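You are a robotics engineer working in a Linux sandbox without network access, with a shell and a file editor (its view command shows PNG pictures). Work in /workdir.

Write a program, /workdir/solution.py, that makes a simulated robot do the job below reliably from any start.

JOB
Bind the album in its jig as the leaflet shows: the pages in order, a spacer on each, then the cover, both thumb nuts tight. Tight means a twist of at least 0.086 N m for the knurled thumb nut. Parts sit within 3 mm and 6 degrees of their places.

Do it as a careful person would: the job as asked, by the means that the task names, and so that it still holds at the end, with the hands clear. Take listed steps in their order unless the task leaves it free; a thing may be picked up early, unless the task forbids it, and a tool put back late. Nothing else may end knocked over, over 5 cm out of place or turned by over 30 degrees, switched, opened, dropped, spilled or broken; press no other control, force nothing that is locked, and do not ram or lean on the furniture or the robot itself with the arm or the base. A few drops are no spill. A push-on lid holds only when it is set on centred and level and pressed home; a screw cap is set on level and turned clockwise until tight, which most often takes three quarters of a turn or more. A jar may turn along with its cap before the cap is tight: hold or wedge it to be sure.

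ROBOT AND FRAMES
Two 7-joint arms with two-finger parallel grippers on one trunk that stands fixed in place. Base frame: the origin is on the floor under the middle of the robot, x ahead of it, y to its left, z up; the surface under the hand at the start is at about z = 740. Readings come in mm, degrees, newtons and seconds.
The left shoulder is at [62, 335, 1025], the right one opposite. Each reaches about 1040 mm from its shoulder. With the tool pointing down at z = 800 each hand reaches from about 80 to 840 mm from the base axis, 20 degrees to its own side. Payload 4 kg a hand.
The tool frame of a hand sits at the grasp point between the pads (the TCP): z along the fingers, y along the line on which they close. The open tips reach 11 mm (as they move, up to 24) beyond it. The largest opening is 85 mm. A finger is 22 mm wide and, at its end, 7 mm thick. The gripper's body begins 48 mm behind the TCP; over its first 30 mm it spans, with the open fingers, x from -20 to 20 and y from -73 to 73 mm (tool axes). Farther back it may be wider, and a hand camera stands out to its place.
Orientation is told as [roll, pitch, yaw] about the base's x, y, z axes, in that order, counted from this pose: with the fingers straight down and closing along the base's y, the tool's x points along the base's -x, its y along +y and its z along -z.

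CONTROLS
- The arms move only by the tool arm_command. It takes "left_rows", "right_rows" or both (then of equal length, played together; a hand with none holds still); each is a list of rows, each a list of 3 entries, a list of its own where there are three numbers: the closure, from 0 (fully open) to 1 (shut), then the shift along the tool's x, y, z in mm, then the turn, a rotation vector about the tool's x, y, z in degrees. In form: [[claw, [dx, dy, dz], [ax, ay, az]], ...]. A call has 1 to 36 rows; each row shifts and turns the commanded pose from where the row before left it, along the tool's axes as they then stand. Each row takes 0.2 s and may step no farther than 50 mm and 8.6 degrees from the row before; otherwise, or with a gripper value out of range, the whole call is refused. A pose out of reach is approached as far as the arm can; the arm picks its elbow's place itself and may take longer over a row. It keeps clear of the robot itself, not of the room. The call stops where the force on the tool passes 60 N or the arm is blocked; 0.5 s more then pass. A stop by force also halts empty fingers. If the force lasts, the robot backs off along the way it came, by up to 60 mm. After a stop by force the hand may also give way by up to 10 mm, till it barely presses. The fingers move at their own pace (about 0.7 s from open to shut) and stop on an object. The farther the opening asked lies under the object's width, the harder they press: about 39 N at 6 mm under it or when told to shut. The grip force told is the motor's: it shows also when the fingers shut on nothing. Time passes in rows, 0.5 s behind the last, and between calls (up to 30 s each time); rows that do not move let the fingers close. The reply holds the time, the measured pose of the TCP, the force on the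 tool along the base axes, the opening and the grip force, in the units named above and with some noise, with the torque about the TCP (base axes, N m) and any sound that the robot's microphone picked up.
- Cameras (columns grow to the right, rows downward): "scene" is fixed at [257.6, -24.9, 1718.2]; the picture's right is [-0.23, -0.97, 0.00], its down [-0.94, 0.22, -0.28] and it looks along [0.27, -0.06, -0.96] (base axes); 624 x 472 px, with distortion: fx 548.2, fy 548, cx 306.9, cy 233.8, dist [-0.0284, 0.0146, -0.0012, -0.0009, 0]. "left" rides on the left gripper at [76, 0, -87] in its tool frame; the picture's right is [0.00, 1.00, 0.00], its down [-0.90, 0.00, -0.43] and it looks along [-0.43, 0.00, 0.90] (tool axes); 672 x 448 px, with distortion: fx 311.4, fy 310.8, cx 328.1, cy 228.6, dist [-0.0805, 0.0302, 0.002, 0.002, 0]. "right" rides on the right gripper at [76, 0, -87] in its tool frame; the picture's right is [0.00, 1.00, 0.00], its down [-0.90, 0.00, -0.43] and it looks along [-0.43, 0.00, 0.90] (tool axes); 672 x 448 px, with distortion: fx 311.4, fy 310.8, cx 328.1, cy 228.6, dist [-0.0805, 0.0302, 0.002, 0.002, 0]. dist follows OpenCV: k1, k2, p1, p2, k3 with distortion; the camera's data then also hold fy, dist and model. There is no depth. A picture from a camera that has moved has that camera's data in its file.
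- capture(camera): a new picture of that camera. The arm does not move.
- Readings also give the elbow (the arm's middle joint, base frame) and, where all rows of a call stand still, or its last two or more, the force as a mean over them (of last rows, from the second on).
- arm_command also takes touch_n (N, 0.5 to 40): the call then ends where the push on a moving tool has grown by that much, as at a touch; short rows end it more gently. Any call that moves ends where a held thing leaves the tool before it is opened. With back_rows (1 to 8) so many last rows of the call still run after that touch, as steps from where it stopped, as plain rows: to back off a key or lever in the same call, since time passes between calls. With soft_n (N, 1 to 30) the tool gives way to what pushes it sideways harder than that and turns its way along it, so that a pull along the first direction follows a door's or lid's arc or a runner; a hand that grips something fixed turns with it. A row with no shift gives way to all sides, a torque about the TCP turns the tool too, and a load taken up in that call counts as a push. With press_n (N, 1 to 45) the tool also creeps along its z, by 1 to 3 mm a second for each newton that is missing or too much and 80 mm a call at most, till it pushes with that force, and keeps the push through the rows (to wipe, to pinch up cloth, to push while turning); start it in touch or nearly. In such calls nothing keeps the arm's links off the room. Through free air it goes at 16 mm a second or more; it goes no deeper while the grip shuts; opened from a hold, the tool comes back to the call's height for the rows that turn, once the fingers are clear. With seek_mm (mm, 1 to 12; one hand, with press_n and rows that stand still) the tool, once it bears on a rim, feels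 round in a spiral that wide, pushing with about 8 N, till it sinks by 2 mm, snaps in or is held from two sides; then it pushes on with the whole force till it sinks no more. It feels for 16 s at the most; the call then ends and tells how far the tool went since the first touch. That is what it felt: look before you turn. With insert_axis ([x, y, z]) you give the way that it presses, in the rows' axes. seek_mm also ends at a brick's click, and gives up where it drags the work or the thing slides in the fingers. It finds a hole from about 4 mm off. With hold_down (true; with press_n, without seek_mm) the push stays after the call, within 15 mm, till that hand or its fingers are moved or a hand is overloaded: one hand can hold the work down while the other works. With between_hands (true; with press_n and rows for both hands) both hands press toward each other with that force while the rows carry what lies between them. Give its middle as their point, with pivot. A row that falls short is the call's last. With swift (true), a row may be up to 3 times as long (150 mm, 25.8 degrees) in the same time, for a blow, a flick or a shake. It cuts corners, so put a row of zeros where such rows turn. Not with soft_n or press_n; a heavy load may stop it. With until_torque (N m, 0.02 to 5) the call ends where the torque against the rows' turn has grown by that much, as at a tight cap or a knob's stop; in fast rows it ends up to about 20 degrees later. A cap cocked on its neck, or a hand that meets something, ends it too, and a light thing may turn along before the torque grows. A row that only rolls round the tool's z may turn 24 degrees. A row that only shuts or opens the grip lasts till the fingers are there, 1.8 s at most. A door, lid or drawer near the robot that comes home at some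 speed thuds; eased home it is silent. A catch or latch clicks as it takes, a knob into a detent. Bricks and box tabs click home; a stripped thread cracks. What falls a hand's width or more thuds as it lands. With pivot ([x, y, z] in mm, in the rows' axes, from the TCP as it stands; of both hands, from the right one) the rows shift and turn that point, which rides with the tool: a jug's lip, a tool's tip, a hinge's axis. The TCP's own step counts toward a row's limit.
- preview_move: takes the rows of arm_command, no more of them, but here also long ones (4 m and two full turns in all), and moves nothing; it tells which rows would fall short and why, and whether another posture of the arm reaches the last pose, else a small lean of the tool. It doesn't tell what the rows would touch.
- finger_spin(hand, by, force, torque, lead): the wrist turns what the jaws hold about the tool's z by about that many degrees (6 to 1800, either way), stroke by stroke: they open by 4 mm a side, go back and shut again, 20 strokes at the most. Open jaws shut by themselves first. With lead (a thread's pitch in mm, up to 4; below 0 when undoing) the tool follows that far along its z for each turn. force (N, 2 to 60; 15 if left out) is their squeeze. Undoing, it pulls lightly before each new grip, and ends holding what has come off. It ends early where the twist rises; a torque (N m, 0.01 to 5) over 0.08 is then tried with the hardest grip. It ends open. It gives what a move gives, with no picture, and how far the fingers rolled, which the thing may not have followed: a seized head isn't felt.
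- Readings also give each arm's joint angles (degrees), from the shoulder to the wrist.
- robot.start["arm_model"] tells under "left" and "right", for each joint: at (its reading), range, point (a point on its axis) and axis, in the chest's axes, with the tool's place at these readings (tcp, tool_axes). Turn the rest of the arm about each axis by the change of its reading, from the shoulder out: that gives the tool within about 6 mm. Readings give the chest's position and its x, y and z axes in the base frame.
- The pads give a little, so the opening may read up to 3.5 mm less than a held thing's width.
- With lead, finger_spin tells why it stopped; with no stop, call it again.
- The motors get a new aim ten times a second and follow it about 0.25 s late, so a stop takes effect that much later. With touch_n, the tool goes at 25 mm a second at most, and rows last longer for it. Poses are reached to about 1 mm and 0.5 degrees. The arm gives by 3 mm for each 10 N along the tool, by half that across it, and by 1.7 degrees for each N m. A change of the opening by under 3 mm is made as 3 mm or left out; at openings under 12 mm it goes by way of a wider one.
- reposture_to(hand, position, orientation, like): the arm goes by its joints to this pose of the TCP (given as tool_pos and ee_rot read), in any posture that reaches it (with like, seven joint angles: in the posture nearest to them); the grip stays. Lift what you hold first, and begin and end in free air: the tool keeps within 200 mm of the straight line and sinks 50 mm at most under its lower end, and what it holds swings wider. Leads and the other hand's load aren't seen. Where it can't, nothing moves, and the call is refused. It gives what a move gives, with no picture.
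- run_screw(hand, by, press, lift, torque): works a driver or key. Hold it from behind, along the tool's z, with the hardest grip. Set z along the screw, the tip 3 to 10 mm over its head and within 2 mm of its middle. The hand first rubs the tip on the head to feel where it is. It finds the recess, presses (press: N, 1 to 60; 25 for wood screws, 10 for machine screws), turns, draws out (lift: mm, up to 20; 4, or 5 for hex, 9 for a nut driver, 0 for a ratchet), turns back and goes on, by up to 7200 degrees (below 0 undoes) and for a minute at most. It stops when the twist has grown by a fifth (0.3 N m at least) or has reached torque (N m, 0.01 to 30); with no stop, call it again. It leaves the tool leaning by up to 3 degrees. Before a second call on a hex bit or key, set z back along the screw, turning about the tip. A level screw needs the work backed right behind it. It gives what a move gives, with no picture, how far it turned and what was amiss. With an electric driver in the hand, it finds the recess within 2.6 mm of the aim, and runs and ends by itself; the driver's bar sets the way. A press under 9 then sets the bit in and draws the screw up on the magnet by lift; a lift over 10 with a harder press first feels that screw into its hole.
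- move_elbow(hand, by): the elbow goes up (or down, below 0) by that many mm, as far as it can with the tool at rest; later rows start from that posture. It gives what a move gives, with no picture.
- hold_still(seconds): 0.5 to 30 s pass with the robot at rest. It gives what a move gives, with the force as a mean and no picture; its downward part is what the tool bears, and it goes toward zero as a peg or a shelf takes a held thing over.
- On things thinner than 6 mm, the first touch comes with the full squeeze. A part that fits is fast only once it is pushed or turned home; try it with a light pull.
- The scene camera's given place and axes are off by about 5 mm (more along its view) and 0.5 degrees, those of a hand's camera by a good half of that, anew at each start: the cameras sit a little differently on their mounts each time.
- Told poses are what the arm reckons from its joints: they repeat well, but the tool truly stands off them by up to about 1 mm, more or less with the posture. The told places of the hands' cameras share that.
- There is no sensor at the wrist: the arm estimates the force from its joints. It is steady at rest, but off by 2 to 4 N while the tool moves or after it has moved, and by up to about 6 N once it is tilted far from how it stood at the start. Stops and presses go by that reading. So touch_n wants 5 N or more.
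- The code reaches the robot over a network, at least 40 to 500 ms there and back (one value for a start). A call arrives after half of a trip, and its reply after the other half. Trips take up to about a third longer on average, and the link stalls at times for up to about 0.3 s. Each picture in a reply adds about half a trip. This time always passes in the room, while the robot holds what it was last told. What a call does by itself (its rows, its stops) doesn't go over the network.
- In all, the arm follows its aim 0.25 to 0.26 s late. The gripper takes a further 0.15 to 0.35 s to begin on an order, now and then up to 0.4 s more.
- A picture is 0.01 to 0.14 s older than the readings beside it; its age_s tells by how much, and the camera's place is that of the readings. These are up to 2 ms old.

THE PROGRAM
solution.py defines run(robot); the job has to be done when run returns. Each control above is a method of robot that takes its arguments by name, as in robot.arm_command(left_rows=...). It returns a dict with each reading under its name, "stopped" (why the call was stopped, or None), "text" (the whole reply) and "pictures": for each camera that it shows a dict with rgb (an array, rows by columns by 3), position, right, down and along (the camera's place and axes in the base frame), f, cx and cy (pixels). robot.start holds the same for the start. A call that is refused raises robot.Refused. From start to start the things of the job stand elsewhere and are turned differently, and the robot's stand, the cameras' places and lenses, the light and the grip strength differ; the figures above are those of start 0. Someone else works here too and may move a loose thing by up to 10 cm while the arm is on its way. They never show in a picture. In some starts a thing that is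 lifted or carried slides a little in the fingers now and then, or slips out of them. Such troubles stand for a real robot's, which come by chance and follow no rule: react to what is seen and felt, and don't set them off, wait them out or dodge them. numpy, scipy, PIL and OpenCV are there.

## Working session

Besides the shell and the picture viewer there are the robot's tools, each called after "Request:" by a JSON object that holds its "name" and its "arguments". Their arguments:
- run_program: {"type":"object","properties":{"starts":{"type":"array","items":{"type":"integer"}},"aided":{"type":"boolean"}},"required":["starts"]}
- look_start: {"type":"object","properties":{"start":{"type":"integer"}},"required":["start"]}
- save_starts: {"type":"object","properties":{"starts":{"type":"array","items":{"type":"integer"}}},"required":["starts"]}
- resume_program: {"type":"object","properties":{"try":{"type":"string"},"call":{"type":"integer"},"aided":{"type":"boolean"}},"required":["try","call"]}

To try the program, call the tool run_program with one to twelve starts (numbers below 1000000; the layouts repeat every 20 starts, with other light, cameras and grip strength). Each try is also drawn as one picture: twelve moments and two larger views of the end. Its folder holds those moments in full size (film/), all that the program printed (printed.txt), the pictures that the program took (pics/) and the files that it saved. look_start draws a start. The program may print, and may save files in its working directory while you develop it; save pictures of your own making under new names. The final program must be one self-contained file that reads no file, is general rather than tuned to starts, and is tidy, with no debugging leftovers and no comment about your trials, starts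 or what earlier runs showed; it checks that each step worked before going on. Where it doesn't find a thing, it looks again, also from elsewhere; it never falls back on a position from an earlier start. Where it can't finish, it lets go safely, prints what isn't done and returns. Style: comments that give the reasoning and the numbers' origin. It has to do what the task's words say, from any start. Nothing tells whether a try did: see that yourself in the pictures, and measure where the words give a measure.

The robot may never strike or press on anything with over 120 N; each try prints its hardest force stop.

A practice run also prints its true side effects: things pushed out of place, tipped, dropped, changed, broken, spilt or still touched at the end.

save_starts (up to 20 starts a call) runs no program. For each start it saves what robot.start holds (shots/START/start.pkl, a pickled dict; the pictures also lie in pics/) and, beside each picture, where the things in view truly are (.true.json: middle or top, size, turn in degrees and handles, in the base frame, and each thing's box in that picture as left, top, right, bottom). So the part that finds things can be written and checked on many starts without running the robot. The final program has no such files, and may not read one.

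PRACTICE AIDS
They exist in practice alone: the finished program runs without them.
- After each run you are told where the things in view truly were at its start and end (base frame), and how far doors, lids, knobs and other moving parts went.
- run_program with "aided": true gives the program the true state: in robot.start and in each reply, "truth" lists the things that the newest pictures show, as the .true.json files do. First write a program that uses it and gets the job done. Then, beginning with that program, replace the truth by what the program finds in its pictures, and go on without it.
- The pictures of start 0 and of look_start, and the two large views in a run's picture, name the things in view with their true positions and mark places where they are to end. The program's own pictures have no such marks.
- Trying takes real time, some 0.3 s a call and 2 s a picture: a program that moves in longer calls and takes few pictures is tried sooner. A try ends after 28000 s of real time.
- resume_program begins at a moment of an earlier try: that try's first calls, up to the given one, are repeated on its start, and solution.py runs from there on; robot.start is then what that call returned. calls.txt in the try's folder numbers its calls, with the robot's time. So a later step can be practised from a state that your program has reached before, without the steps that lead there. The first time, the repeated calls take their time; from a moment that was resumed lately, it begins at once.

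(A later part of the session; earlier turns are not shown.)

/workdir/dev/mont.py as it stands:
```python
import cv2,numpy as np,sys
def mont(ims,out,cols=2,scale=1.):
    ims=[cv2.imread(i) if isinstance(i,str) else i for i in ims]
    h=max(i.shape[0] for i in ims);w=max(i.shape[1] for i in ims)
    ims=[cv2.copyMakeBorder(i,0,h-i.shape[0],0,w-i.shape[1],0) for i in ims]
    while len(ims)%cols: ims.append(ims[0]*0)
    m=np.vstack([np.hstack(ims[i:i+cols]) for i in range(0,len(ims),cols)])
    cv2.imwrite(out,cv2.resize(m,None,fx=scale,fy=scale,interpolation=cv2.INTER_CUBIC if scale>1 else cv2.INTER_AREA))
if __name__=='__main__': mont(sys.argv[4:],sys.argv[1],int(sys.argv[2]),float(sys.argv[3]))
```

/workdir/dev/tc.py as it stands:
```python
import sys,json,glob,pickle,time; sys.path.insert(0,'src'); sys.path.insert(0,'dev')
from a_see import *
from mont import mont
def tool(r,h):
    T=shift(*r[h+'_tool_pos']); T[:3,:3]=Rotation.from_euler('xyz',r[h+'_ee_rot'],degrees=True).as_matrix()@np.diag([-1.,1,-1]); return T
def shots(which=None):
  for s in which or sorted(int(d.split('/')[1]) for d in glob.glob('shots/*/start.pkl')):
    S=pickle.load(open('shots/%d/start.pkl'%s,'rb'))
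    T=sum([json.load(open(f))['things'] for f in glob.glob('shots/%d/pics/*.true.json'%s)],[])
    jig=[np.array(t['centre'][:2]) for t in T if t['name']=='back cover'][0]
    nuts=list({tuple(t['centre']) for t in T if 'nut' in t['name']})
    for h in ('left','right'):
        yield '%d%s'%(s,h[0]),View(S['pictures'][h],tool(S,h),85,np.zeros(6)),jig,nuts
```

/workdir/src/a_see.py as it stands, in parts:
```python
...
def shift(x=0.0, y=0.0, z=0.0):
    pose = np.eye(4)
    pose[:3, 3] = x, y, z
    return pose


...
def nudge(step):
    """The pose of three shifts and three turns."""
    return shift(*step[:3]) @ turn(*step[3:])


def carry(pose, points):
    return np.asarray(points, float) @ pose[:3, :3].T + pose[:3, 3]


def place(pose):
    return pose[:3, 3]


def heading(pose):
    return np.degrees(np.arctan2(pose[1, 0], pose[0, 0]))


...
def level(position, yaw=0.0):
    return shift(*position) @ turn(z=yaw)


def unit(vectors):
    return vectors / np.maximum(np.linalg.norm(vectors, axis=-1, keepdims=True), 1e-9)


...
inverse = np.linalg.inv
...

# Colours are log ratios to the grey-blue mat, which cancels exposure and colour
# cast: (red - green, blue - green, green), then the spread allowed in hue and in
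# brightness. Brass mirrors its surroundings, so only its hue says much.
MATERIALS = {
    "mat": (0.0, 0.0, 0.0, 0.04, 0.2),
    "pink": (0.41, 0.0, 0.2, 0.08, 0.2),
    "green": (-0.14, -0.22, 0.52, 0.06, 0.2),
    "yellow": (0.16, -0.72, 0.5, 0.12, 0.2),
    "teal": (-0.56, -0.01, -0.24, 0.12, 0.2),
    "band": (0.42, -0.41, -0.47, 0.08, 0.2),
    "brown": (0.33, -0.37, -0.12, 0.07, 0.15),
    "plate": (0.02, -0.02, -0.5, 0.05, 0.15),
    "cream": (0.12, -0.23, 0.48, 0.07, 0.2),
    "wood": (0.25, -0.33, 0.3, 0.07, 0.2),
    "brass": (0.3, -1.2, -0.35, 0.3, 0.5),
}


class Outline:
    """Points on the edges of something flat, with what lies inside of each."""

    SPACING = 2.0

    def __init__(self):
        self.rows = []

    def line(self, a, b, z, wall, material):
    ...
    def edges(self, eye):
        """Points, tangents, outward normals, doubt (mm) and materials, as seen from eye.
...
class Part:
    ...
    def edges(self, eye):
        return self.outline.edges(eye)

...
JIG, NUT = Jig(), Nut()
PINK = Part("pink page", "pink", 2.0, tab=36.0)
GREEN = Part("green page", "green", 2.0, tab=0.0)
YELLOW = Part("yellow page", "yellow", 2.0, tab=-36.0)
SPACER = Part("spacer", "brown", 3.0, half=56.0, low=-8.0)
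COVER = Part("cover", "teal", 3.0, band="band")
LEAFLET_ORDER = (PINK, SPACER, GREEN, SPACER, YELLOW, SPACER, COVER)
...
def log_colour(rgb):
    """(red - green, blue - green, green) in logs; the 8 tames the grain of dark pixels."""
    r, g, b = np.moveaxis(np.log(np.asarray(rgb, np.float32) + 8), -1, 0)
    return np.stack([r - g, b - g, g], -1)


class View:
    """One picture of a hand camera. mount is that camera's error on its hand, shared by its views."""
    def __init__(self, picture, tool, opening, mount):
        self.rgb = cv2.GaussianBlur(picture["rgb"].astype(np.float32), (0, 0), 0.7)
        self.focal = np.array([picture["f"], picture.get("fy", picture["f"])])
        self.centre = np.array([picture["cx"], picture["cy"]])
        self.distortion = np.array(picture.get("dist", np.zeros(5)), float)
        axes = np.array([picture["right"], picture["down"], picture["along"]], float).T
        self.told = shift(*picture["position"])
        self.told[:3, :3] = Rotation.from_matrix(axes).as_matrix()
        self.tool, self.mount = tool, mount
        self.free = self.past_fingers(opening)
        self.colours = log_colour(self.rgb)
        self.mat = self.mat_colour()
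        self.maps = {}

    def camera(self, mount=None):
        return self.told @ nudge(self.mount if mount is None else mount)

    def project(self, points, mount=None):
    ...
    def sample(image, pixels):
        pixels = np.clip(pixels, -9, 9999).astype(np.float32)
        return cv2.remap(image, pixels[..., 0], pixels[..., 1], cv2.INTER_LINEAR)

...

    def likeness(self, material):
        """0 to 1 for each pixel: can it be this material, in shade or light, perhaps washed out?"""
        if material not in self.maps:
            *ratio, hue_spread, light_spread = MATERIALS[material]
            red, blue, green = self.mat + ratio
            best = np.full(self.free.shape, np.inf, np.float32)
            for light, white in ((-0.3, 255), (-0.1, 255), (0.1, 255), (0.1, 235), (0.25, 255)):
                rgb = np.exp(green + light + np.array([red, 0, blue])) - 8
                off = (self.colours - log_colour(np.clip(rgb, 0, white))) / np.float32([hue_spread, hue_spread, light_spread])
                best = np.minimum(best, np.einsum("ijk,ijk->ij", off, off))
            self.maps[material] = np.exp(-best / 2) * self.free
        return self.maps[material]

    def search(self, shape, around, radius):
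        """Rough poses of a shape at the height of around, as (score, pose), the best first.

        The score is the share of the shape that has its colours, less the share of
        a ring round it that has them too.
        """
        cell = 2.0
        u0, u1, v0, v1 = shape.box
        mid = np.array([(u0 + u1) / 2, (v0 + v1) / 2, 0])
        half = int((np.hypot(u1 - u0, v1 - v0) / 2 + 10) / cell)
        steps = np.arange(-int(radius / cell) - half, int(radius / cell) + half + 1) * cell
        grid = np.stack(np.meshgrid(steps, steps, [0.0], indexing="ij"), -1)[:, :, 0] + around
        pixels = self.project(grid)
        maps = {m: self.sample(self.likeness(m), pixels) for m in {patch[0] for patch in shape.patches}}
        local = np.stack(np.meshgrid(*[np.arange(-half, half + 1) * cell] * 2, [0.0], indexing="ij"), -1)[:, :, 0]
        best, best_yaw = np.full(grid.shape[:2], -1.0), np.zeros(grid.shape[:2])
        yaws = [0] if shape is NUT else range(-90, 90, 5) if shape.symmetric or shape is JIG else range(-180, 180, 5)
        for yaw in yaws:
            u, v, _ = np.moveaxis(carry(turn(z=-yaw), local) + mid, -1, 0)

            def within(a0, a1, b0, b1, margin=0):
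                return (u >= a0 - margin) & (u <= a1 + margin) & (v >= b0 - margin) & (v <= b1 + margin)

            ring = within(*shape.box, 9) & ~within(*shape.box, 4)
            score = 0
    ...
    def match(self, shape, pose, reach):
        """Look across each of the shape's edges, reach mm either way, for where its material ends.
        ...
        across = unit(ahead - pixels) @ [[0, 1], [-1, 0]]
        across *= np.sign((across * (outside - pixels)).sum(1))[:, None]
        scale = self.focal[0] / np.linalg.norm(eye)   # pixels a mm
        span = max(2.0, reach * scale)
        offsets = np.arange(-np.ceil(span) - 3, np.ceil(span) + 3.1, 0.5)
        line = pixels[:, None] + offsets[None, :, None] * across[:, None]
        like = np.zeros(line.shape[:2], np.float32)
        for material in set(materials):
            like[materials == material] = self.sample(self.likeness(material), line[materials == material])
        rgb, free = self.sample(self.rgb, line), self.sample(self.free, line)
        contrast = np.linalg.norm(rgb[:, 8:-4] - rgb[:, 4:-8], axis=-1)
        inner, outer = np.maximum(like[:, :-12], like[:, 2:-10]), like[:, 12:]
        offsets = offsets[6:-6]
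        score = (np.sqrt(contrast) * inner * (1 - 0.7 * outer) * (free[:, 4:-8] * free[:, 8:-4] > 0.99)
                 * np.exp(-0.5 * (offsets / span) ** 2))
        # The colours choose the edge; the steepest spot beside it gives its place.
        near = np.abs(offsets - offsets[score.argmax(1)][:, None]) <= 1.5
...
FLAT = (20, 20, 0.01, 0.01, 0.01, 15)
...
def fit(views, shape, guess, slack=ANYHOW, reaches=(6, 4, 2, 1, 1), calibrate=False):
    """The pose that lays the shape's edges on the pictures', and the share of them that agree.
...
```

View /tmp/m.png

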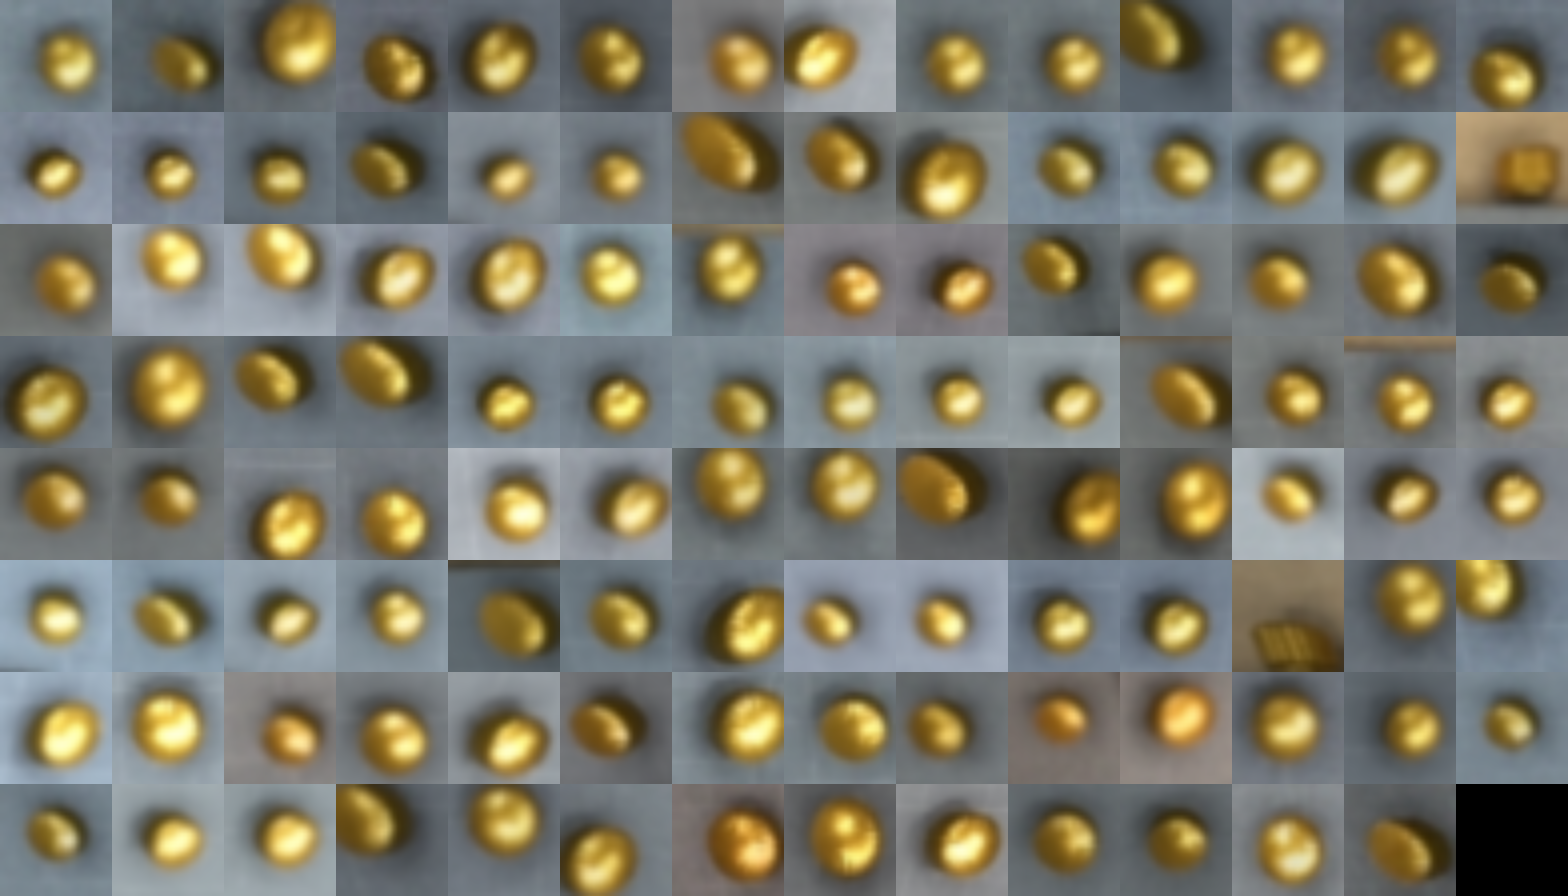

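```bash
cd /workdir; python3 - <<'E'
import re
s=open('src/a_see.py').read()
a=s.index('# Colours are log'); b=s.index('class Outline')
s=s[:a]+'''# Colours are log ratios to the grey-blue mat, which cancels exposure and colour
# cast: (red - green, blue - green, green) as measured in pictures of many lights,
# then the spread of each. Brass mirrors its surroundings, hence its wide spread.
MATERIALS = {
    "mat": ((0.0, 0.0, 0.0), (0.04, 0.04, 0.15)),
    "plate": ((0.02, -0.02, -0.45), (0.04, 0.04, 0.15)),
    "pink": ((0.40, 0.0, 0.2), (0.06, 0.05, 0.15)),
    "green": ((-0.13, -0.21, 0.52), (0.04, 0.05, 0.15)),
    "yellow": ((0.15, -0.68, 0.5), (0.05, 0.1, 0.12)),
    "teal": ((-0.55, -0.01, -0.24), (0.12, 0.06, 0.15)),
    "brown": ((0.37, -0.38, -0.27), (0.06, 0.05, 0.2)),
    "cream": ((0.11, -0.2, 0.5), (0.04, 0.07, 0.15)),
    "wood": ((0.21, -0.3, 0.25), (0.05, 0.05, 0.15)),
    "brass": ((0.26, -0.85, -0.2), (0.07, 0.2, 0.35)),
}


'''+s[b:]
a=s.index('    def likeness'); b=s.index('    def search')
s=s[:a]+'''    def material_maps(self):
        """For each material and pixel, 0 to 1: near its colour, and no nearer to another's.

        Each colour is tried in shade and in light, where a channel may run into white.
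        """
        misfit = {}
        for material, (ratio, spread) in MATERIALS.items():
            red, blue, green = self.mat + ratio
            tries = []
            for light, white in ((-0.25, 255), (-0.1, 255), (0.05, 255), (0.05, 235)):
                rgb = np.exp(green + light + np.array([red, 0, blue])) - 8
                off = (self.colours - log_colour(np.clip(rgb, 0, white))) / np.float32(spread)
                tries.append(np.einsum("ijk,ijk->ij", off, off))
            misfit[material] = np.min(tries, 0)
        least = np.min(list(misfit.values()), 0)
        return {material: np.exp(-m / 18 - (m - least) / 4) * self.free for material, m in misfit.items()}

'''+s[b:]
s=s.replace('self.maps = {}','self.likeness = self.material_maps()').replace('self.likeness(m)','self.likeness[m]').replace('self.likeness(material)','self.likeness[material]').replace('band="band"','band="brown"')
s=s.replace('cell = 2.0\n','cell = 2.0 if radius < 150 or shape is NUT else 3.0\n')
s=s.replace("range(-90, 90, 5)","range(-90, 90, 6)").replace("range(-180, 180, 5)","range(-180, 180, 6)")
s=s.replace("np.full(grid.shape[:2], -1.0), np.zeros(grid.shape[:2])","np.full(grid.shape[:2], -1.0, np.float32), np.zeros(grid.shape[:2])")
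open('src/a_see.py','w').write(s)
E
cat > dev/t1.py <<'E'
from tc import *
exp={'jig':[19],'pink page':[-199],'green page':[294],'yellow page':[147],'cover':[-106],'spacer':[-298,197,350]}
for n,v,jig,nuts in shots([2,10,11,17,19,22,23,25,26,28,29,30,31,37,40]):
        t0=time.time(); out=n
        for sh in (JIG,PINK,GREEN,YELLOW,COVER,SPACER,NUT):
            F=v.search(sh,np.array([jig[0]-40,jig[1],760. if sh is not NUT else 754]),420)
            E=[np.array([jig[0],jig[1]+y,760]) for y in exp[sh.name]] if sh is not NUT else [np.array(n) for n in nuts]
            o=''
            for e in E:
                pts=e+np.array([[a,b,0] for a in sh.box[:2] for b in sh.box[2:]])
                vis=v.sample(v.free,v.project(pts)[None]).min()>0.5
                m=[sc for sc,p in F if np.linalg.norm(place(p)[:2]-e[:2])<12 and abs(heading(p))<8]
                if vis: o+=' %.2f'%m[0] if m else ' MISS'
            fp=[(sc,p[1,3]-jig[1],heading(p)) for sc,p in F if (min(np.linalg.norm(place(p)[:2]-e[:2]) for e in E)>=12 or abs(heading(p))>8) and not(sh is SPACER and abs(p[1,3]-jig[1]+106)<8)]
            out+=' | '+sh.name[0]+o+(' (%.2f@%d,%d)'%fp[0] if fp and fp[0][0]>.35 else '')
        print(out,flush=True)
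print(time.time()-t0)
E
time python3 dev/t1.py
```

```text
2l | j (0.61@21,-6) | p | g 0.91 | y 0.74 | c 0.74 | s 0.60 0.74 (0.59@363,-89) | n 0.66 (0.66@80,0)
2r | j (0.41@-104,18) | p 0.89 | g (0.62@-103,12) | y 0.72 | c | s 0.77 (0.67@183,0) | n 0.75 0.58 (0.56@-76,0)
10l | j 0.90 (0.42@300,-6) | p | g 0.74 (0.62@-14,-180) | y 0.93 | c 0.77 | s 0.67 0.72 | n 0.53 0.62 (0.87@98,0)
10r | j 0.74 (0.36@151,0) | p 0.92 | g (0.38@250,-180) | y 0.67 | c 0.79 | s 0.77 0.71 | n 0.59 0.61 (0.59@-102,0)
11l | j (0.43@-209,6) | p 0.95 | g 0.89 (0.48@21,24) | y 0.91 | c 0.78 (0.38@-301,-180) | s 0.84 0.68 (0.57@345,0) | n 0.88 0.61 (0.85@44,0)
11r | j 0.79 (0.36@-95,6) | p 0.91 | g | y | c 0.77 | s 0.73 (0.60@-12,-89) | n 0.74 (0.51@-136,0)
17l | j (0.45@-200,6) | p 0.92 | g 0.87 | y 0.79 | c (0.38@-292,-180) | s 0.78 0.62 (0.45@333,-89) | n 0.79 0.59 (0.65@20,0)
17r | j (0.37@-200,-12) | p 0.93 | g 0.87 | y | c 0.77 | s 0.71 0.71 (0.41@279,-89) | n 0.65 0.62 (0.73@32,0)
19l | j 0.88 (0.40@-200,0) | p | g 0.82 (0.39@67,174) | y 0.89 | c 0.78 | s 0.64 0.71 (0.48@-72,-89) | n (0.82@-6,0)
19r | j 0.66 (0.38@173,53) | p 0.83 | g | y | c 0.79 | s 0.75 | n 0.78 0.77 (0.61@-182,0)
22l | j | p (0.66@184,102) | g (0.69@184,102) | y 0.50 | c | s 0.52 (0.51@-294,0) | n 0.60 (0.37@166,0)
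22r | j (0.37@-86,18) | p 0.93 | g (0.41@259,-174) | y 0.71 | c 0.79 | s 0.76 0.75 (0.48@39,-89) | n 0.77 0.64 (0.63@-42,0)
23l | j (0.38@-200,-6) | p 0.89 | g (0.69@253,174) | y 0.84 | c 0.78 | s 0.65 (0.44@348,0) | n 0.88 (0.75@28,0)
23r | j 0.71 | p 0.81 | g | y | c 0.79 | s 0.70 | n 0.75 0.65 (0.77@64,0)
25l | j (0.39@291,-12) | p (0.43@122,0) | g 0.69 (0.49@130,-108) | y 0.89 | c | s 0.57 0.60 (0.53@-39,-89) | n 0.57 0.74 (0.37@68,0)
25r | j (0.58@16,0) | p 0.93 | g | y 0.69 | c 0.78 | s 0.77 0.72 (0.54@-9,-89) | n 0.64 0.61 (0.62@-30,0)
26l | j (0.44@123,6) | p | g 0.80 (0.52@40,6) | y 0.88 | c (0.37@-295,-180) | s 0.57 (0.42@258,-89) | n 0.61 0.87 (0.79@212,0)
26r | j (0.38@151,0) | p 0.93 | g 0.84 (0.40@-91,-174) | y | c 0.77 (0.36@-301,-180) | s 0.81 0.68 (0.44@-264,-89) | n 0.63 0.67 (0.53@10,0)
28l | j (0.49@-209,0) | p 0.92 | g 0.80 (0.57@139,-6) | y 0.93 | c 0.73 | s 0.64 0.67 (0.45@150,-89) | n 0.74 0.68
28r | j (0.41@-206,6) | p 0.91 | g 0.84 | y | c 0.80 (0.38@-301,-180) | s 0.84 0.79 (0.49@78,-89) | n 0.71 0.69 (0.80@-8,0)
29l | j 0.93 (0.45@-101,-18) | p | g 0.91 | y 0.89 | c 0.77 (0.36@350,-180) | s 0.78 0.80 | n 0.81 (0.87@102,0)
29r | j 0.83 (0.39@-92,-12) | p 0.92 | g | y | c 0.81 (0.35@-295,-180) | s 0.80 | n 0.73 (0.76@228,0)
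30l | j 0.92 (0.43@117,6) | p | g 0.95 | y 0.91 | c (0.50@-116,0) | s 0.79 0.74 (0.76@-117,0) | n MISS (0.80@62,0)
30r | j 0.65 (0.38@298,0) | p 0.92 | g (0.73@-17,-180) | y 0.81 | c 0.79 (0.36@-295,-180) | s 0.81 0.72 | n 0.61 0.61 (0.56@-106,0)
31l | j (0.40@123,6) | p | g (0.67@250,174) | y 0.93 | c 0.78 | s 0.77 (0.48@348,0) | n 0.61 (0.67@-12,0)
31r | j 0.74 | p 0.90 | g | y (0.48@97,-174) | c 0.80 | s 0.75 | n (0.57@-136,0)
37l | j (0.73@16,0) | p | g 0.91 | y 0.90 | c 0.81 (0.36@197,-180) | s 0.81 (0.59@195,-89) | n 0.84 0.72 (0.84@68,0)
37r | j | p 0.90 | g | y 0.69 | c | s 0.75 (0.43@186,0) | n 0.73 (0.66@-120,0)
40l | j 0.94 (0.42@-200,0) | p | g 0.90 | y 0.67 | c 0.78 | s 0.65 0.70 | n 0.56 0.88 (0.94@138,0)
40r | j (0.39@-197,0) | p 0.91 | g (0.53@-20,-180) | y | c 0.81 | s 0.81 | n (0.79@140,0)
3.593151092529297
real	1m48.381s
user	1m44.701s
sys	0m0.457s
```

```bash
cd /workdir; cat > dev/t3.py <<'E'
from tc import *
ims=[]
for n,v,jig,nuts in shots([2,10,11,17,19,22,23,25,26,28,29,30,31,37,40]):
    F=v.search(NUT,np.array([jig[0]-40,jig[1],754.]),420); o=n
    for sc,p in F:
        d=place(p)[:2]-jig
        if not(-250<d[0]<140): continue
        q,a=fit([v],NUT,p,(20,20,3,.01,.01,.01))
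        true=min(np.linalg.norm(place(p)[:2]-e[:2]) for e in np.array(nuts))<12
        o+=' %s%.2f/%.2f'%('T' if true else 'F',sc,a)+('' if true else '@%d,%d'%tuple(d))
    print(o)
E
python3 dev/t3.py
```

```text
2l T0.66/0.51 F0.30/0.54@-248,84
2r T0.75/0.63 T0.58/0.58 F0.46/0.23@48,26 F0.44/0.32@-26,28 F0.38/0.40@-8,96
10l T0.62/0.77 T0.53/0.46
10r T0.61/0.67 T0.59/0.74 F0.41/0.42@42,30 F0.35/0.35@12,104 F0.35/0.28@-14,104 F0.31/0.42@-210,-340
11l T0.88/0.61 T0.61/0.49
11r T0.74/0.61 F0.48/0.53@-248,-302 F0.45/0.49@42,36 F0.44/0.39@-248,-270 F0.43/0.29@-248,-252 F0.42/0.32@-248,-236 F0.42/0.28@-18,104
17l T0.79/0.84 T0.59/0.72 F0.51/0.50@56,10 F0.32/0.59@-22,12
17r T0.65/0.46 T0.62/0.81 F0.34/0.35@62,34
19l F0.34/0.35@-32,12 F0.33/0.25@-248,150 F0.32/0.25@-248,176 F0.29/0.44@20,-182
19r T0.78/0.58 T0.77/0.65 F0.45/0.23@34,106 F0.44/0.30@42,36 F0.40/0.45@-12,106
22l T0.60/0.79 F0.37/0.30@18,166 F0.31/0.26@-28,166 F0.29/0.53@-26,-166
22r T0.77/0.68 T0.64/0.84 F0.42/0.35@54,40 F0.37/0.40@-8,110
23l T0.88/0.60 F0.41/0.66@44,14 F0.38/0.46@-246,184 F0.36/0.30@-28,14
23r T0.75/0.56 T0.65/0.47 F0.44/0.28@32,104 F0.41/0.35@-12,104 F0.41/0.30@40,34 F0.36/0.28@6,104
25l T0.74/0.65 T0.57/0.81 F0.34/0.63@-30,-94 F0.32/0.47@-32,-182
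25r T0.64/0.70 T0.61/0.56 F0.42/0.40@10,102 F0.40/0.37@-26,32 F0.37/0.33@34,104
26l T0.87/0.63 T0.61/0.84
26r T0.67/0.39 T0.63/0.86 F0.35/0.40@16,104 F0.33/0.42@-10,104
28l T0.74/0.56 T0.68/0.75 F0.30/0.60@24,-102 F0.29/0.42@-24,-100 F0.27/0.49@-22,-294
28r T0.71/0.49 T0.69/0.65
29l T0.81/0.53 F0.32/0.32@54,6
29r T0.73/0.49 F0.47/0.44@34,116 F0.44/0.28@40,46 F0.42/0.30@8,116 F0.42/0.61@-12,116
30l F0.80/0.74@-116,62 F0.35/0.30@34,-4 F0.32/0.32@-44,-4 F0.29/0.40@26,136 F0.28/0.32@16,-102
30r T0.61/0.60 T0.61/0.53 F0.30/0.61@24,104 F0.29/0.28@44,30 F0.27/0.26@-12,104
31l T0.61/0.60 F0.43/0.35@-248,120 F0.37/0.35@-26,8
31r T0.73/0.68 F0.44/0.30@48,38 F0.42/0.32@16,106 F0.42/0.28@-10,106 F0.41/0.33@42,108
37l T0.84/0.81 T0.72/0.42 F0.38/0.30@-30,6 F0.35/0.37@22,-190
37r T0.73/0.61 F0.50/0.21@54,30 F0.42/0.26@18,98 F0.42/0.26@-22,30 F0.41/0.40@-8,98 F0.39/0.35@42,100
40l T0.88/0.56 T0.56/0.68 F0.34/0.30@-22,-184 F0.33/0.35@46,12
40r T0.75/0.77 F0.37/0.28@44,38
```

```bash
cd /workdir; cat >> dev/tc.py <<'E'
np.set_printoptions(precision=2,suppress=True,linewidth=170)
CAMT=shift(76,0,-87); CAMT[:3,:3]=Rotation.from_matrix(np.array([[0,1,0],[-0.9,0,-0.43],[-0.43,0,0.9]]).T).as_matrix()
def mkview(pic,w,mount):
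    c=shift(*pic['position']); c[:3,:3]=Rotation.from_matrix(np.array([pic['right'],pic['down'],pic['along']],float).T).as_matrix()
    return View(pic,c@inverse(CAMT),w,mount)
def six(T): return np.r_[place(T),Rotation.from_matrix(T[:3,:3]).as_rotvec(degrees=True)]
def draw(v,sh,T,s=3,pad=25):
    im=cv2.resize((v.rgb*(0.6+0.4*v.free[...,None]))[...,::-1].clip(0,255).astype(np.uint8),None,fx=s,fy=s,interpolation=cv2.INTER_CUBIC)
    P=v.project(carry(T,sh.edges(place(inverse(T)@v.camera()))[0])); m=v.match(sh,T,1)
    for q in P: cv2.circle(im,tuple(((q+.5)*s-.5).round().astype(int).tolist()),1,(255,0,0),-1)
    r=((v.project(carry(T,m[0]))-m[1])*m[2]).sum(1)/m[3]
    for q,e in zip(m[1],r): cv2.circle(im,tuple(((q+.5)*s-.5).round().astype(int).tolist()),1,(0,255,0) if abs(e)<2.5 else (0,0,255),-1)
    a=np.maximum(P.min(0)-pad,0).astype(int)*s; b=(P.max(0)+pad).astype(int)*s
    return im[a[1]:b[1],a[0]:b[0]]
E
cat > dev/t4.py <<'E'
from tc import *
for run in ('005_start0','006_start20'):
    L=pickle.load(open('runs/%s/log.pkl'%run,'rb')); mount=np.zeros(6)
    V=[mkview(r['pictures'][c],85,mount) for t,c,r in L if t=='cal']
    J=level([520,-61,759.5]); t0=time.time()
    for v in V: print(' single',six(fit([v],JIG,J)[0]))
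    for sub in ([0,1,3],[0,1,2,3,4]):
        mount[:]=0; T,a=fit([V[i] for i in sub],JIG,J,FLAT,calibrate=True); print(run,six(T),a,mount,time.time()-t0)
    for v in V: T1,a=fit([v],JIG,T); print(' single',six(T1),round(a,2),six(fit([v],JIG,T,FLAT)[0]))
    ims=[draw(V[4],JIG,T),draw(V[1],JIG,T)]
    for t,c,r in L:
        if c=='left' or not t[-1].isdigit(): continue
        k=int(t[-1]); sh=LEAFLET_ORDER[k]; w=[54,16,62,16,54,16,54][k]
        v=mkview(r['pictures'][c],w+(8 if t[0]=='a' else 16 if t[0]=='p' else 0),mount)
        tr=[x for x in r['truth'] if x['name'].split()[0] in (sh.name.split()[0],'front'*(sh is COVER))]
        tr=min(tr,key=lambda x:np.linalg.norm(np.array(x['centre'])-place(v.tool)+[0,0,30*(t[0]!='o')]))
        G=level([*tr['centre'][:2],tr['foot_top_z'][0]+sh.thickness],(tr['yaw']+180)%180-90)@shift(0,-(sh.box[2]+sh.box[3])/2,0)
        T1,a=fit([v],sh,G@nudge([2,-2,2,0,0,2])); print(t,six(T1),'%.2f'%a,'err',six(inverse(G)@T1))
        if t in('over0','over1','after1','over6'): ims.append(draw(v,sh,T1,2))
mont(ims[:2],'/tmp/m.png',2,1); mont(ims[2:],'/tmp/m2.png',4,1)
E
python3 dev/t4.py
```

```text
 single [524.29 -62.43 759.26   0.04  -0.9    0.04]
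 single [518.36 -63.04 758.66  -1.03  -0.29   0.03]
 single [524.55 -62.22 760.21   0.44  -1.26  -0.2 ]
 single [522.49 -57.59 759.03   1.23   0.07   0.04]
 single [523.48 -62.1  759.05   0.35  -0.75   0.15]
005_start0 [520.61 -60.26 759.5    0.    -0.    -0.18] 0.7767795438838977 [-2.65 -1.09  0.6  -1.28  0.18  0.2 ] 0.2837533950805664
005_start0 [520.91 -60.2  759.5    0.01   0.    -1.14] 0.79062114356232 [-1.77 -0.21  0.59 -0.99 -0.14  1.21] 0.49896931648254395
 single [521.78 -60.25 759.78  -0.34   0.06  -1.13] 0.79 [521.65 -60.27 759.51   0.01   0.    -1.25]
 single [520.95 -60.21 759.69  -0.04   0.12  -1.12] 0.79 [521.   -60.13 759.5    0.01   0.    -1.2 ]
 single [521.17 -60.37 760.77   0.    -0.33  -1.29] 0.83 [520.76 -60.31 759.51   0.01   0.    -1.45]
 single [520.68 -60.42 759.39   0.23  -0.34  -1.11] 0.86 [520.88 -60.15 759.5    0.01  -0.    -1.16]
 single [520.87 -60.2  759.42  -0.05   0.25  -1.  ] 0.81 [520.8  -60.17 759.5    0.01   0.01  -0.98]
over0 [519.47 -59.27 792.36   0.12   0.23  -1.46] 0.96 err [ 0.47  0.73 -0.64  0.12  0.23 -1.46]
after0 [520.05 -59.76 760.83  -0.1    0.34  -1.44] 0.94 err [ 1.05  1.24 -1.17 -0.1   0.34 -1.44]
over1 [521.44 -60.16 793.86   0.25  -0.17  -0.91] 0.92 err [ 1.44  0.84 -0.14  0.25 -0.17 -0.91]
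after1 [521.26 -59.65 765.56   2.44  -0.69  -0.87] 0.88 err [ 1.26  0.35  0.56  2.44 -0.69 -0.87]
over2 [522.73 211.92 762.     0.     0.     0.  ] 0.00 err [ 2. -2.  2.  0.  0.  2.]
after2 [522.73 211.92 762.     0.     0.     0.  ] 0.00 err [ 2. -2.  2.  0.  0.  2.]
over3 [521.57 -59.02 794.25  -0.73  -0.02  -1.15] 0.94 err [ 1.57  0.98 -0.75 -0.73 -0.02 -1.15]
after3 [521.45 -60.63 771.93   3.11  -1.26  -1.04] 0.78 err [ 2.45  0.37  3.93  3.11 -1.26 -1.04]
over4 [520.19 -59.12 792.45  -0.18   0.18  -1.52] 0.94 err [ 1.19  0.88 -0.55 -0.18  0.18 -1.52]
after4 [521.05 -60.62 769.41   3.74   0.38  -1.02] 0.92 err [ 1.05  0.38  3.41  3.74  0.38 -1.02]
over6 [521.18 -60.61 792.58  -0.28   0.52  -1.18] 0.98 err [ 1.18  0.39 -1.42 -0.28  0.52 -1.18]
after6 [520.72 -59.56 773.66   0.72   1.38  -1.15] 0.91 err [-0.28  1.44  0.66  0.72  1.38 -1.15]
 single [520.08 -59.78 764.48  -0.11  -0.4   -0.09]
 single [520.74 -59.6  763.72  -0.69  -0.38  -0.19]
 single [520.35 -59.73 765.39   0.51  -0.77  -0.16]
 single [519.4  -61.06 764.31   0.63   0.     0.05]
 single [519.88 -59.73 764.47   0.39  -0.2   -0.06]
006_start20 [520.16 -60.38 759.5   -0.    -0.01  -0.11] 0.8068181818181818 [-0.25 -4.62  3.91 -0.68  0.3   0.03] 0.2871675491333008
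006_start20 [520.39 -60.39 759.5    0.     0.01  -0.64] 0.7782426778242678 [ 0.51 -3.68  4.11 -0.43  0.04  0.6 ] 0.5155091285705566
 single [520.66 -60.35 759.65  -0.4    0.02  -0.61] 0.75 [520.66 -60.4  759.5   -0.     0.    -0.69]
 single [520.36 -60.03 759.15  -0.26  -0.08  -0.71] 0.8 [520.4  -60.32 759.49  -0.01   0.01  -0.68]
 single [520.23 -60.54 760.46   0.12  -0.54  -0.74] 0.76 [520.18 -60.52 759.5    0.     0.01  -0.9 ]
 single [520.17 -60.62 759.44   0.2   -0.3   -0.47] 0.84 [520.34 -60.43 759.5    0.     0.    -0.59]
 single [520.42 -60.43 759.58   0.09   0.23  -0.58] 0.76 [520.39 -60.4  759.5    0.     0.01  -0.6 ]
grip0 [ 519.87 -278.31  759.86    0.29    0.52    1.06] 1.00 err [ 0.7   0.68 -0.14  0.3   0.52 -0.94]
over0 [519.14 -60.27 793.2    0.     0.43  -0.98] 0.97 err [ 0.14  0.73 -0.8   0.    0.43 -0.98]
after0 [519.72 -60.61 761.29   0.17   0.23  -0.54] 0.91 err [-0.28  0.39 -0.71  0.17  0.23 -0.54]
grip1 [ 520.61 -377.51  760.57    0.08   -0.11   -0.62] 0.99 err [ 0.61  0.49 -0.43  0.08 -0.11 -0.62]
over1 [520.74 -60.22 794.65  -1.96   0.59  -0.25] 0.88 err [ 0.74  0.78 -0.35 -1.96  0.59 -0.25]
after1 [520.94 -59.88 766.23   1.85  -1.36  -0.49] 0.79 err [ 0.94  0.12  1.23  1.85 -1.36 -0.49]
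pre2 [520.73 215.1  758.67  -0.31   0.24  -2.64] 1.00 err [-0.11  1.11 -1.33 -0.31  0.23 -0.64]
grip2 [520.8  215.02 759.47   0.37   0.14  -2.48] 1.00 err [-0.03  1.03 -0.53  0.37  0.15 -0.48]
over2 [521.39 -60.33 793.57   0.07   0.08  -0.47] 0.99 err [ 0.39  0.67 -0.43  0.07  0.08 -0.47]
after2 [521.14 -59.71 766.2   -1.06   0.68  -0.71] 0.91 err [ 0.14  0.29 -0.8  -1.06  0.68 -0.71]
grip3 [519.92 117.73 760.35  -0.42  -0.15  -0.45] 0.95 err [-0.08  0.73 -0.65 -0.42 -0.15 -0.45]
over3 [520.11 -60.   794.71  -0.47  -0.18  -0.4 ] 0.92 err [ 0.11  1.   -0.29 -0.47 -0.18 -0.4 ]
after3 [520.98 -61.03 771.79   3.74  -1.62  -0.54] 0.83 err [ 0.98  0.97  1.79  3.74 -1.62 -0.54]
grip4 [520.25  66.84 759.31  -0.73   0.78   0.65] 0.95 err [-0.34  0.85 -0.69 -0.72  0.79 -0.35]
over4 [520.06 -59.92 793.66  -0.95   0.69  -0.44] 0.91 err [ 0.06  1.08 -0.34 -0.95  0.69 -0.44]
after4 [520.45 -60.54 771.21  -0.4    0.15  -0.44] 0.91 err [ 0.45  0.46 -0.79 -0.4   0.15 -0.44]
grip6 [ 520.47 -185.37  759.75   -0.08    0.23   -1.9 ] 0.98 err [ 0.12  0.63 -1.25 -0.08  0.23 -0.9 ]
over6 [519.98 -59.99 793.82  -0.14   0.49  -0.9 ] 0.98 err [ 0.98  1.01 -1.18 -0.14  0.49 -0.9 ]
after6 [519.75 -60.29 776.53  -0.1    0.52  -0.47] 0.90 err [-0.25  0.71 -1.47 -0.1   0.52 -0.47]
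```

View /tmp/m.png

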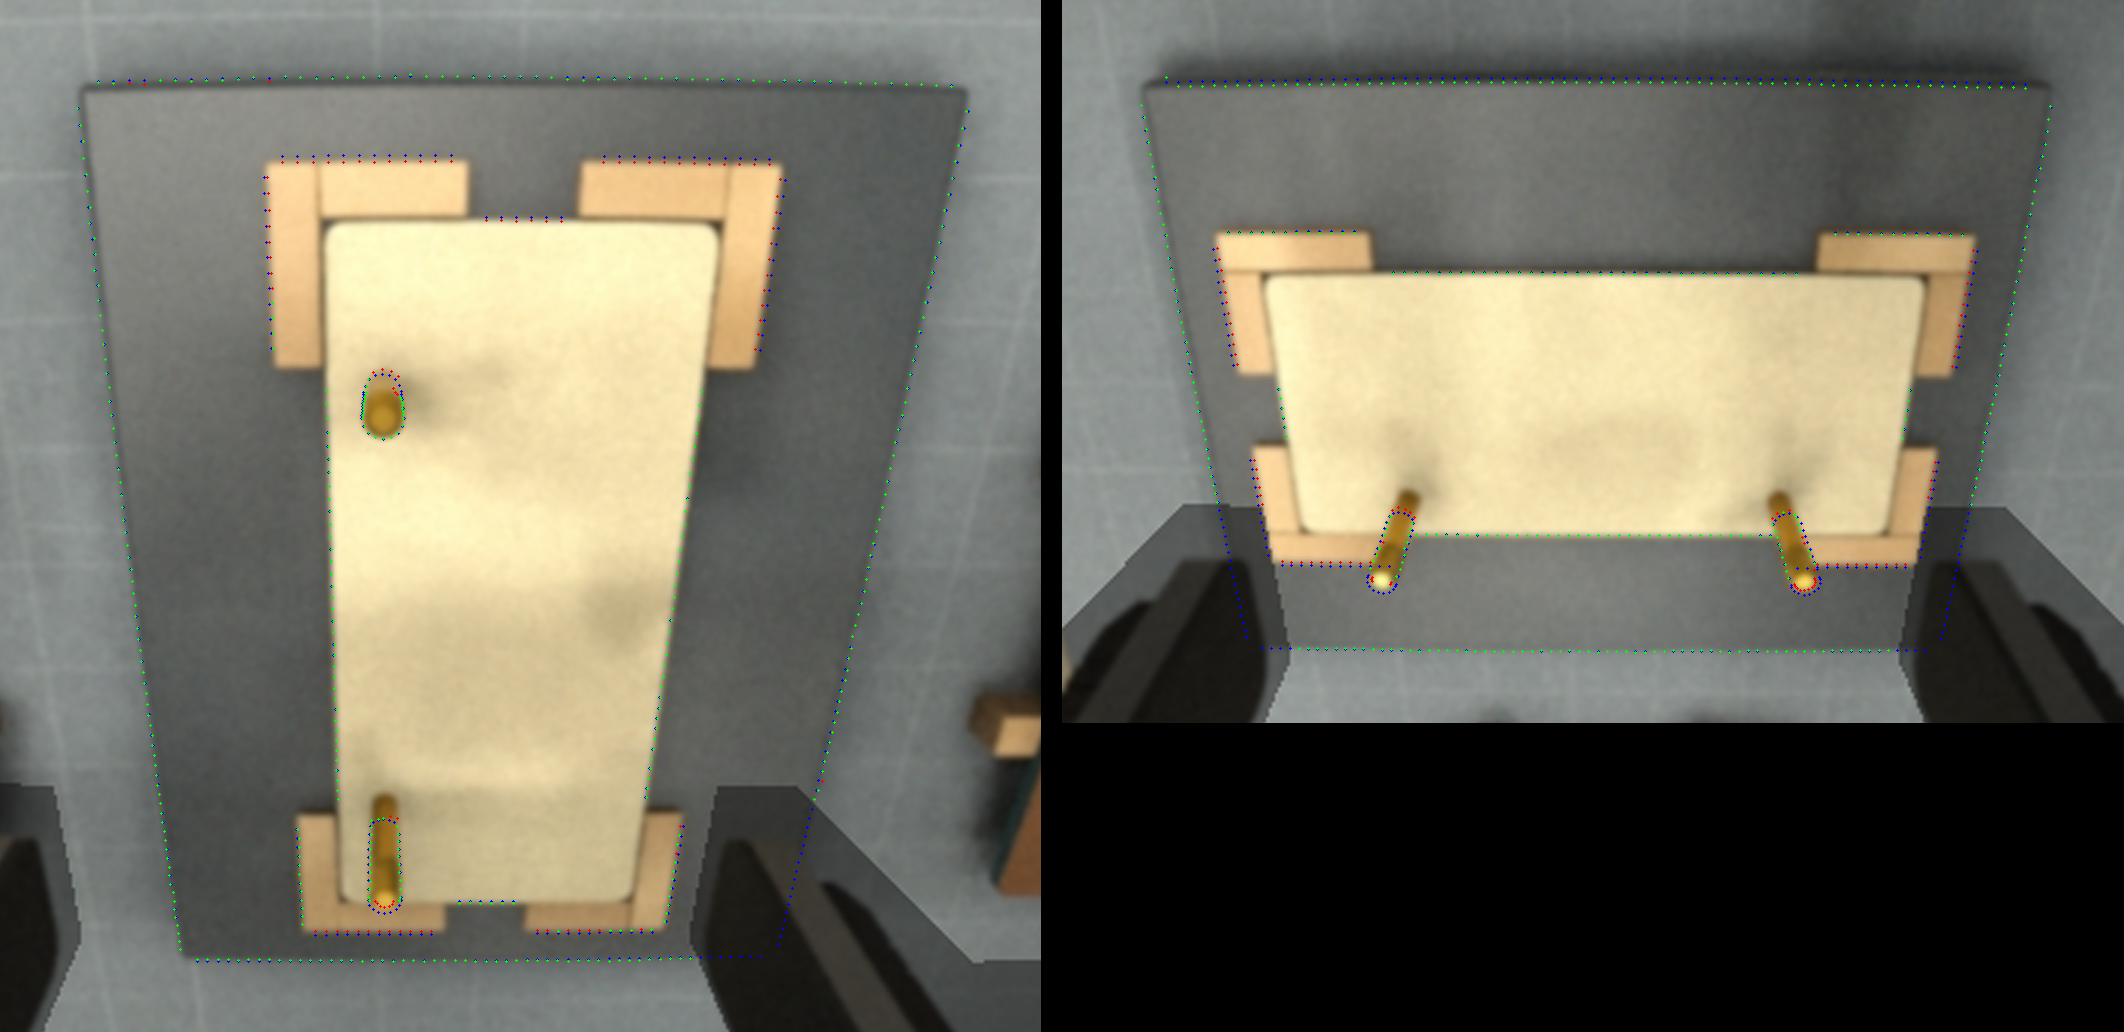

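```bash
cd /workdir; cat > dev/t5.py <<'E'
from tc import *
from scipy.optimize import least_squares
data=[];mounts=[]
def group(sh,P):
    u,v,z=np.abs(P[:,0]),P[:,1],P[:,2]; g=np.full(len(P),'',object); N=np.zeros((len(P),3))
    def put(m,name,n): g[m]=name; N[m]=n[m]
    su=np.c_[np.sign(P[:,0]),0*u,0*u]; sv=np.c_[0*u,np.sign(v-sh.middle[1]),0*u]
    if sh is JIG:
        w=np.abs(v+19)
        for name,m,n in(('plateu',u==75,su),('platev',w==59,sv),('bru',u==65.5,su),('brv',w==34.5,sv),('backu',u==58,su),('backv',w==27,sv)): put(m,name,n)
    else:
        k='page' if sh.has_photo else sh.name
        put(u==sh.half,k+'u',su); put(v==8,k+'hi',sv); put(v==sh.low,k+'lo',sv); put(v==sh.low-8,k+'tab',sv)
    d=np.c_[P[:,0]-np.sign(P[:,0])*36,v,0*u]; r=np.linalg.norm(d,axis=1)
    m=r<3.1; put(m,('post' if sh is JIG else k+'hole'),unit(d))
    if sh is JIG: g[m&(z<8.1)]='x'; g[m&(z>25.4)]='posttop'
    return g,N
for ri,run in enumerate(('005_start0','006_start20')):
    L=pickle.load(open('runs/%s/log.pkl'%run,'rb')); mount=np.zeros(6)
    V=[mkview(r['pictures'][c],85,mount) for t,c,r in L if t in('cal','survey')]
    T,a=fit(V,JIG,level([520,-61,759.5]),FLAT,calibrate=True); mounts.append(mount.copy()); print(six(T),mount)
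    for v in V[1:]: data.append((ri,v,JIG,level([520,-61,759.5]),v.match(JIG,T,1)))
    for sh,y,yaw in((YELLOW,67,1),(COVER,-186,-1),(SPACER,117,0),(PINK,-279,2)):
        G=level([520,y-(sh.high-(sh.box[2]+sh.box[3])/2-8),758+sh.thickness],yaw)@shift(0,-(sh.box[2]+sh.box[3])/2,0)
        for v in V[1:]:
            T1,a=fit([v],sh,G,FLAT)
            if a>.8: data.append((ri,v,sh,G,v.match(sh,T1,1)))
    for t,c,r in L:
        if t[:4] in('grip','pre2') and c=='right' and t[-1] in '01346':
            k=int(t[-1]); sh=LEAFLET_ORDER[k]; y,yaw={0:(-279,2),1:(-378,0),3:(117,0),4:(67,1),6:(-186,-1)}[k]
            G=level([520,y-(sh.high-(sh.box[2]+sh.box[3])/2-8),758+sh.thickness],yaw)@shift(0,-(sh.box[2]+sh.box[3])/2,0)
            v=mkview(r['pictures'][c],[54,16,62,16,54,16,54][k],mount); T1,a=fit([v],sh,G,FLAT); data.append((ri,v,sh,G,v.match(sh,T1,1)))
GN=[group(d[2],d[4][0]) for d in data]; names=sorted({x for g,_ in GN for x in g}-{'','x'}); zs=['plate','br','back','posttop','post']
def res(x):
    out=[]
    for i,((ri,v,sh,G,m),(g,N)) in enumerate(zip(data,GN)):
        P=m[0].copy()
        for j,n in enumerate(names): P[g==n]+=N[g==n]*x[12+j]
        for j,n in enumerate(zs[:4]): P[np.array([s.startswith(n) for s in g]),2]+=x[12+len(names)+j]
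        e=x[16+len(names)+3*i:][:3]
        r=((v.project(carry(G@nudge([e[0],e[1],0,0,0,e[2]]),P),x[6*ri:6*ri+6])-m[1])*m[2]).sum(1)/m[3]
        out+= [r[g!='x'],e/[.1,.1,.05]]
    return np.concatenate(out+[x[12:16+len(names)]/3])
x=least_squares(res,np.r_[mounts[0],mounts[1],np.zeros(len(names)+4+3*len(data))],loss='soft_l1').x
print(x[:6],x[6:12]); print({n:round(float(a),2) for n,a in zip(names+['z'+z for z in zs[:4]],x[12:])}); print(len(data),x[16+len(names):].reshape(-1,3).std(0))
E
time python3 dev/t5.py
```

```text
[520.83 -60.17 759.5    0.01  -0.    -1.11] [-1.4   0.46  0.58 -0.8  -0.28  1.16]
[520.4  -60.45 759.5    0.    -0.    -0.71] [ 0.96 -2.95  4.06 -0.19 -0.09  0.63]
[-1.5   1.37  0.11 -0.69  0.03  0.09] [ 0.72 -2.78  3.41 -0.14  0.07 -0.06]
{'backu': 0.17, 'backv': 0.12, 'bru': 0.04, 'brv': -0.01, 'coverhi': -0.13, 'coverhole': 0.02, 'coverlo': -0.42, 'coveru': -0.2, 'pagehi': -0.15, 'pagehole': 0.05, 'pagelo': 0.07, 'pagetab': 0.12, 'pageu': 0.06, 'plateu': 0.89, 'platev': 0.79, 'post': -0.17, 'posttop': -0.14, 'spacerhi': -0.12, 'spacerhole': -0.01, 'spacerlo': 0.1, 'spaceru': -0.3, 'zplate': -1.16, 'zbr': -1.09, 'zback': -0.1, 'zposttop': -1.15}
39 [0.3  0.52 0.12]
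real	0m45.392s
user	0m48.057s
sys	0m0.545s
```

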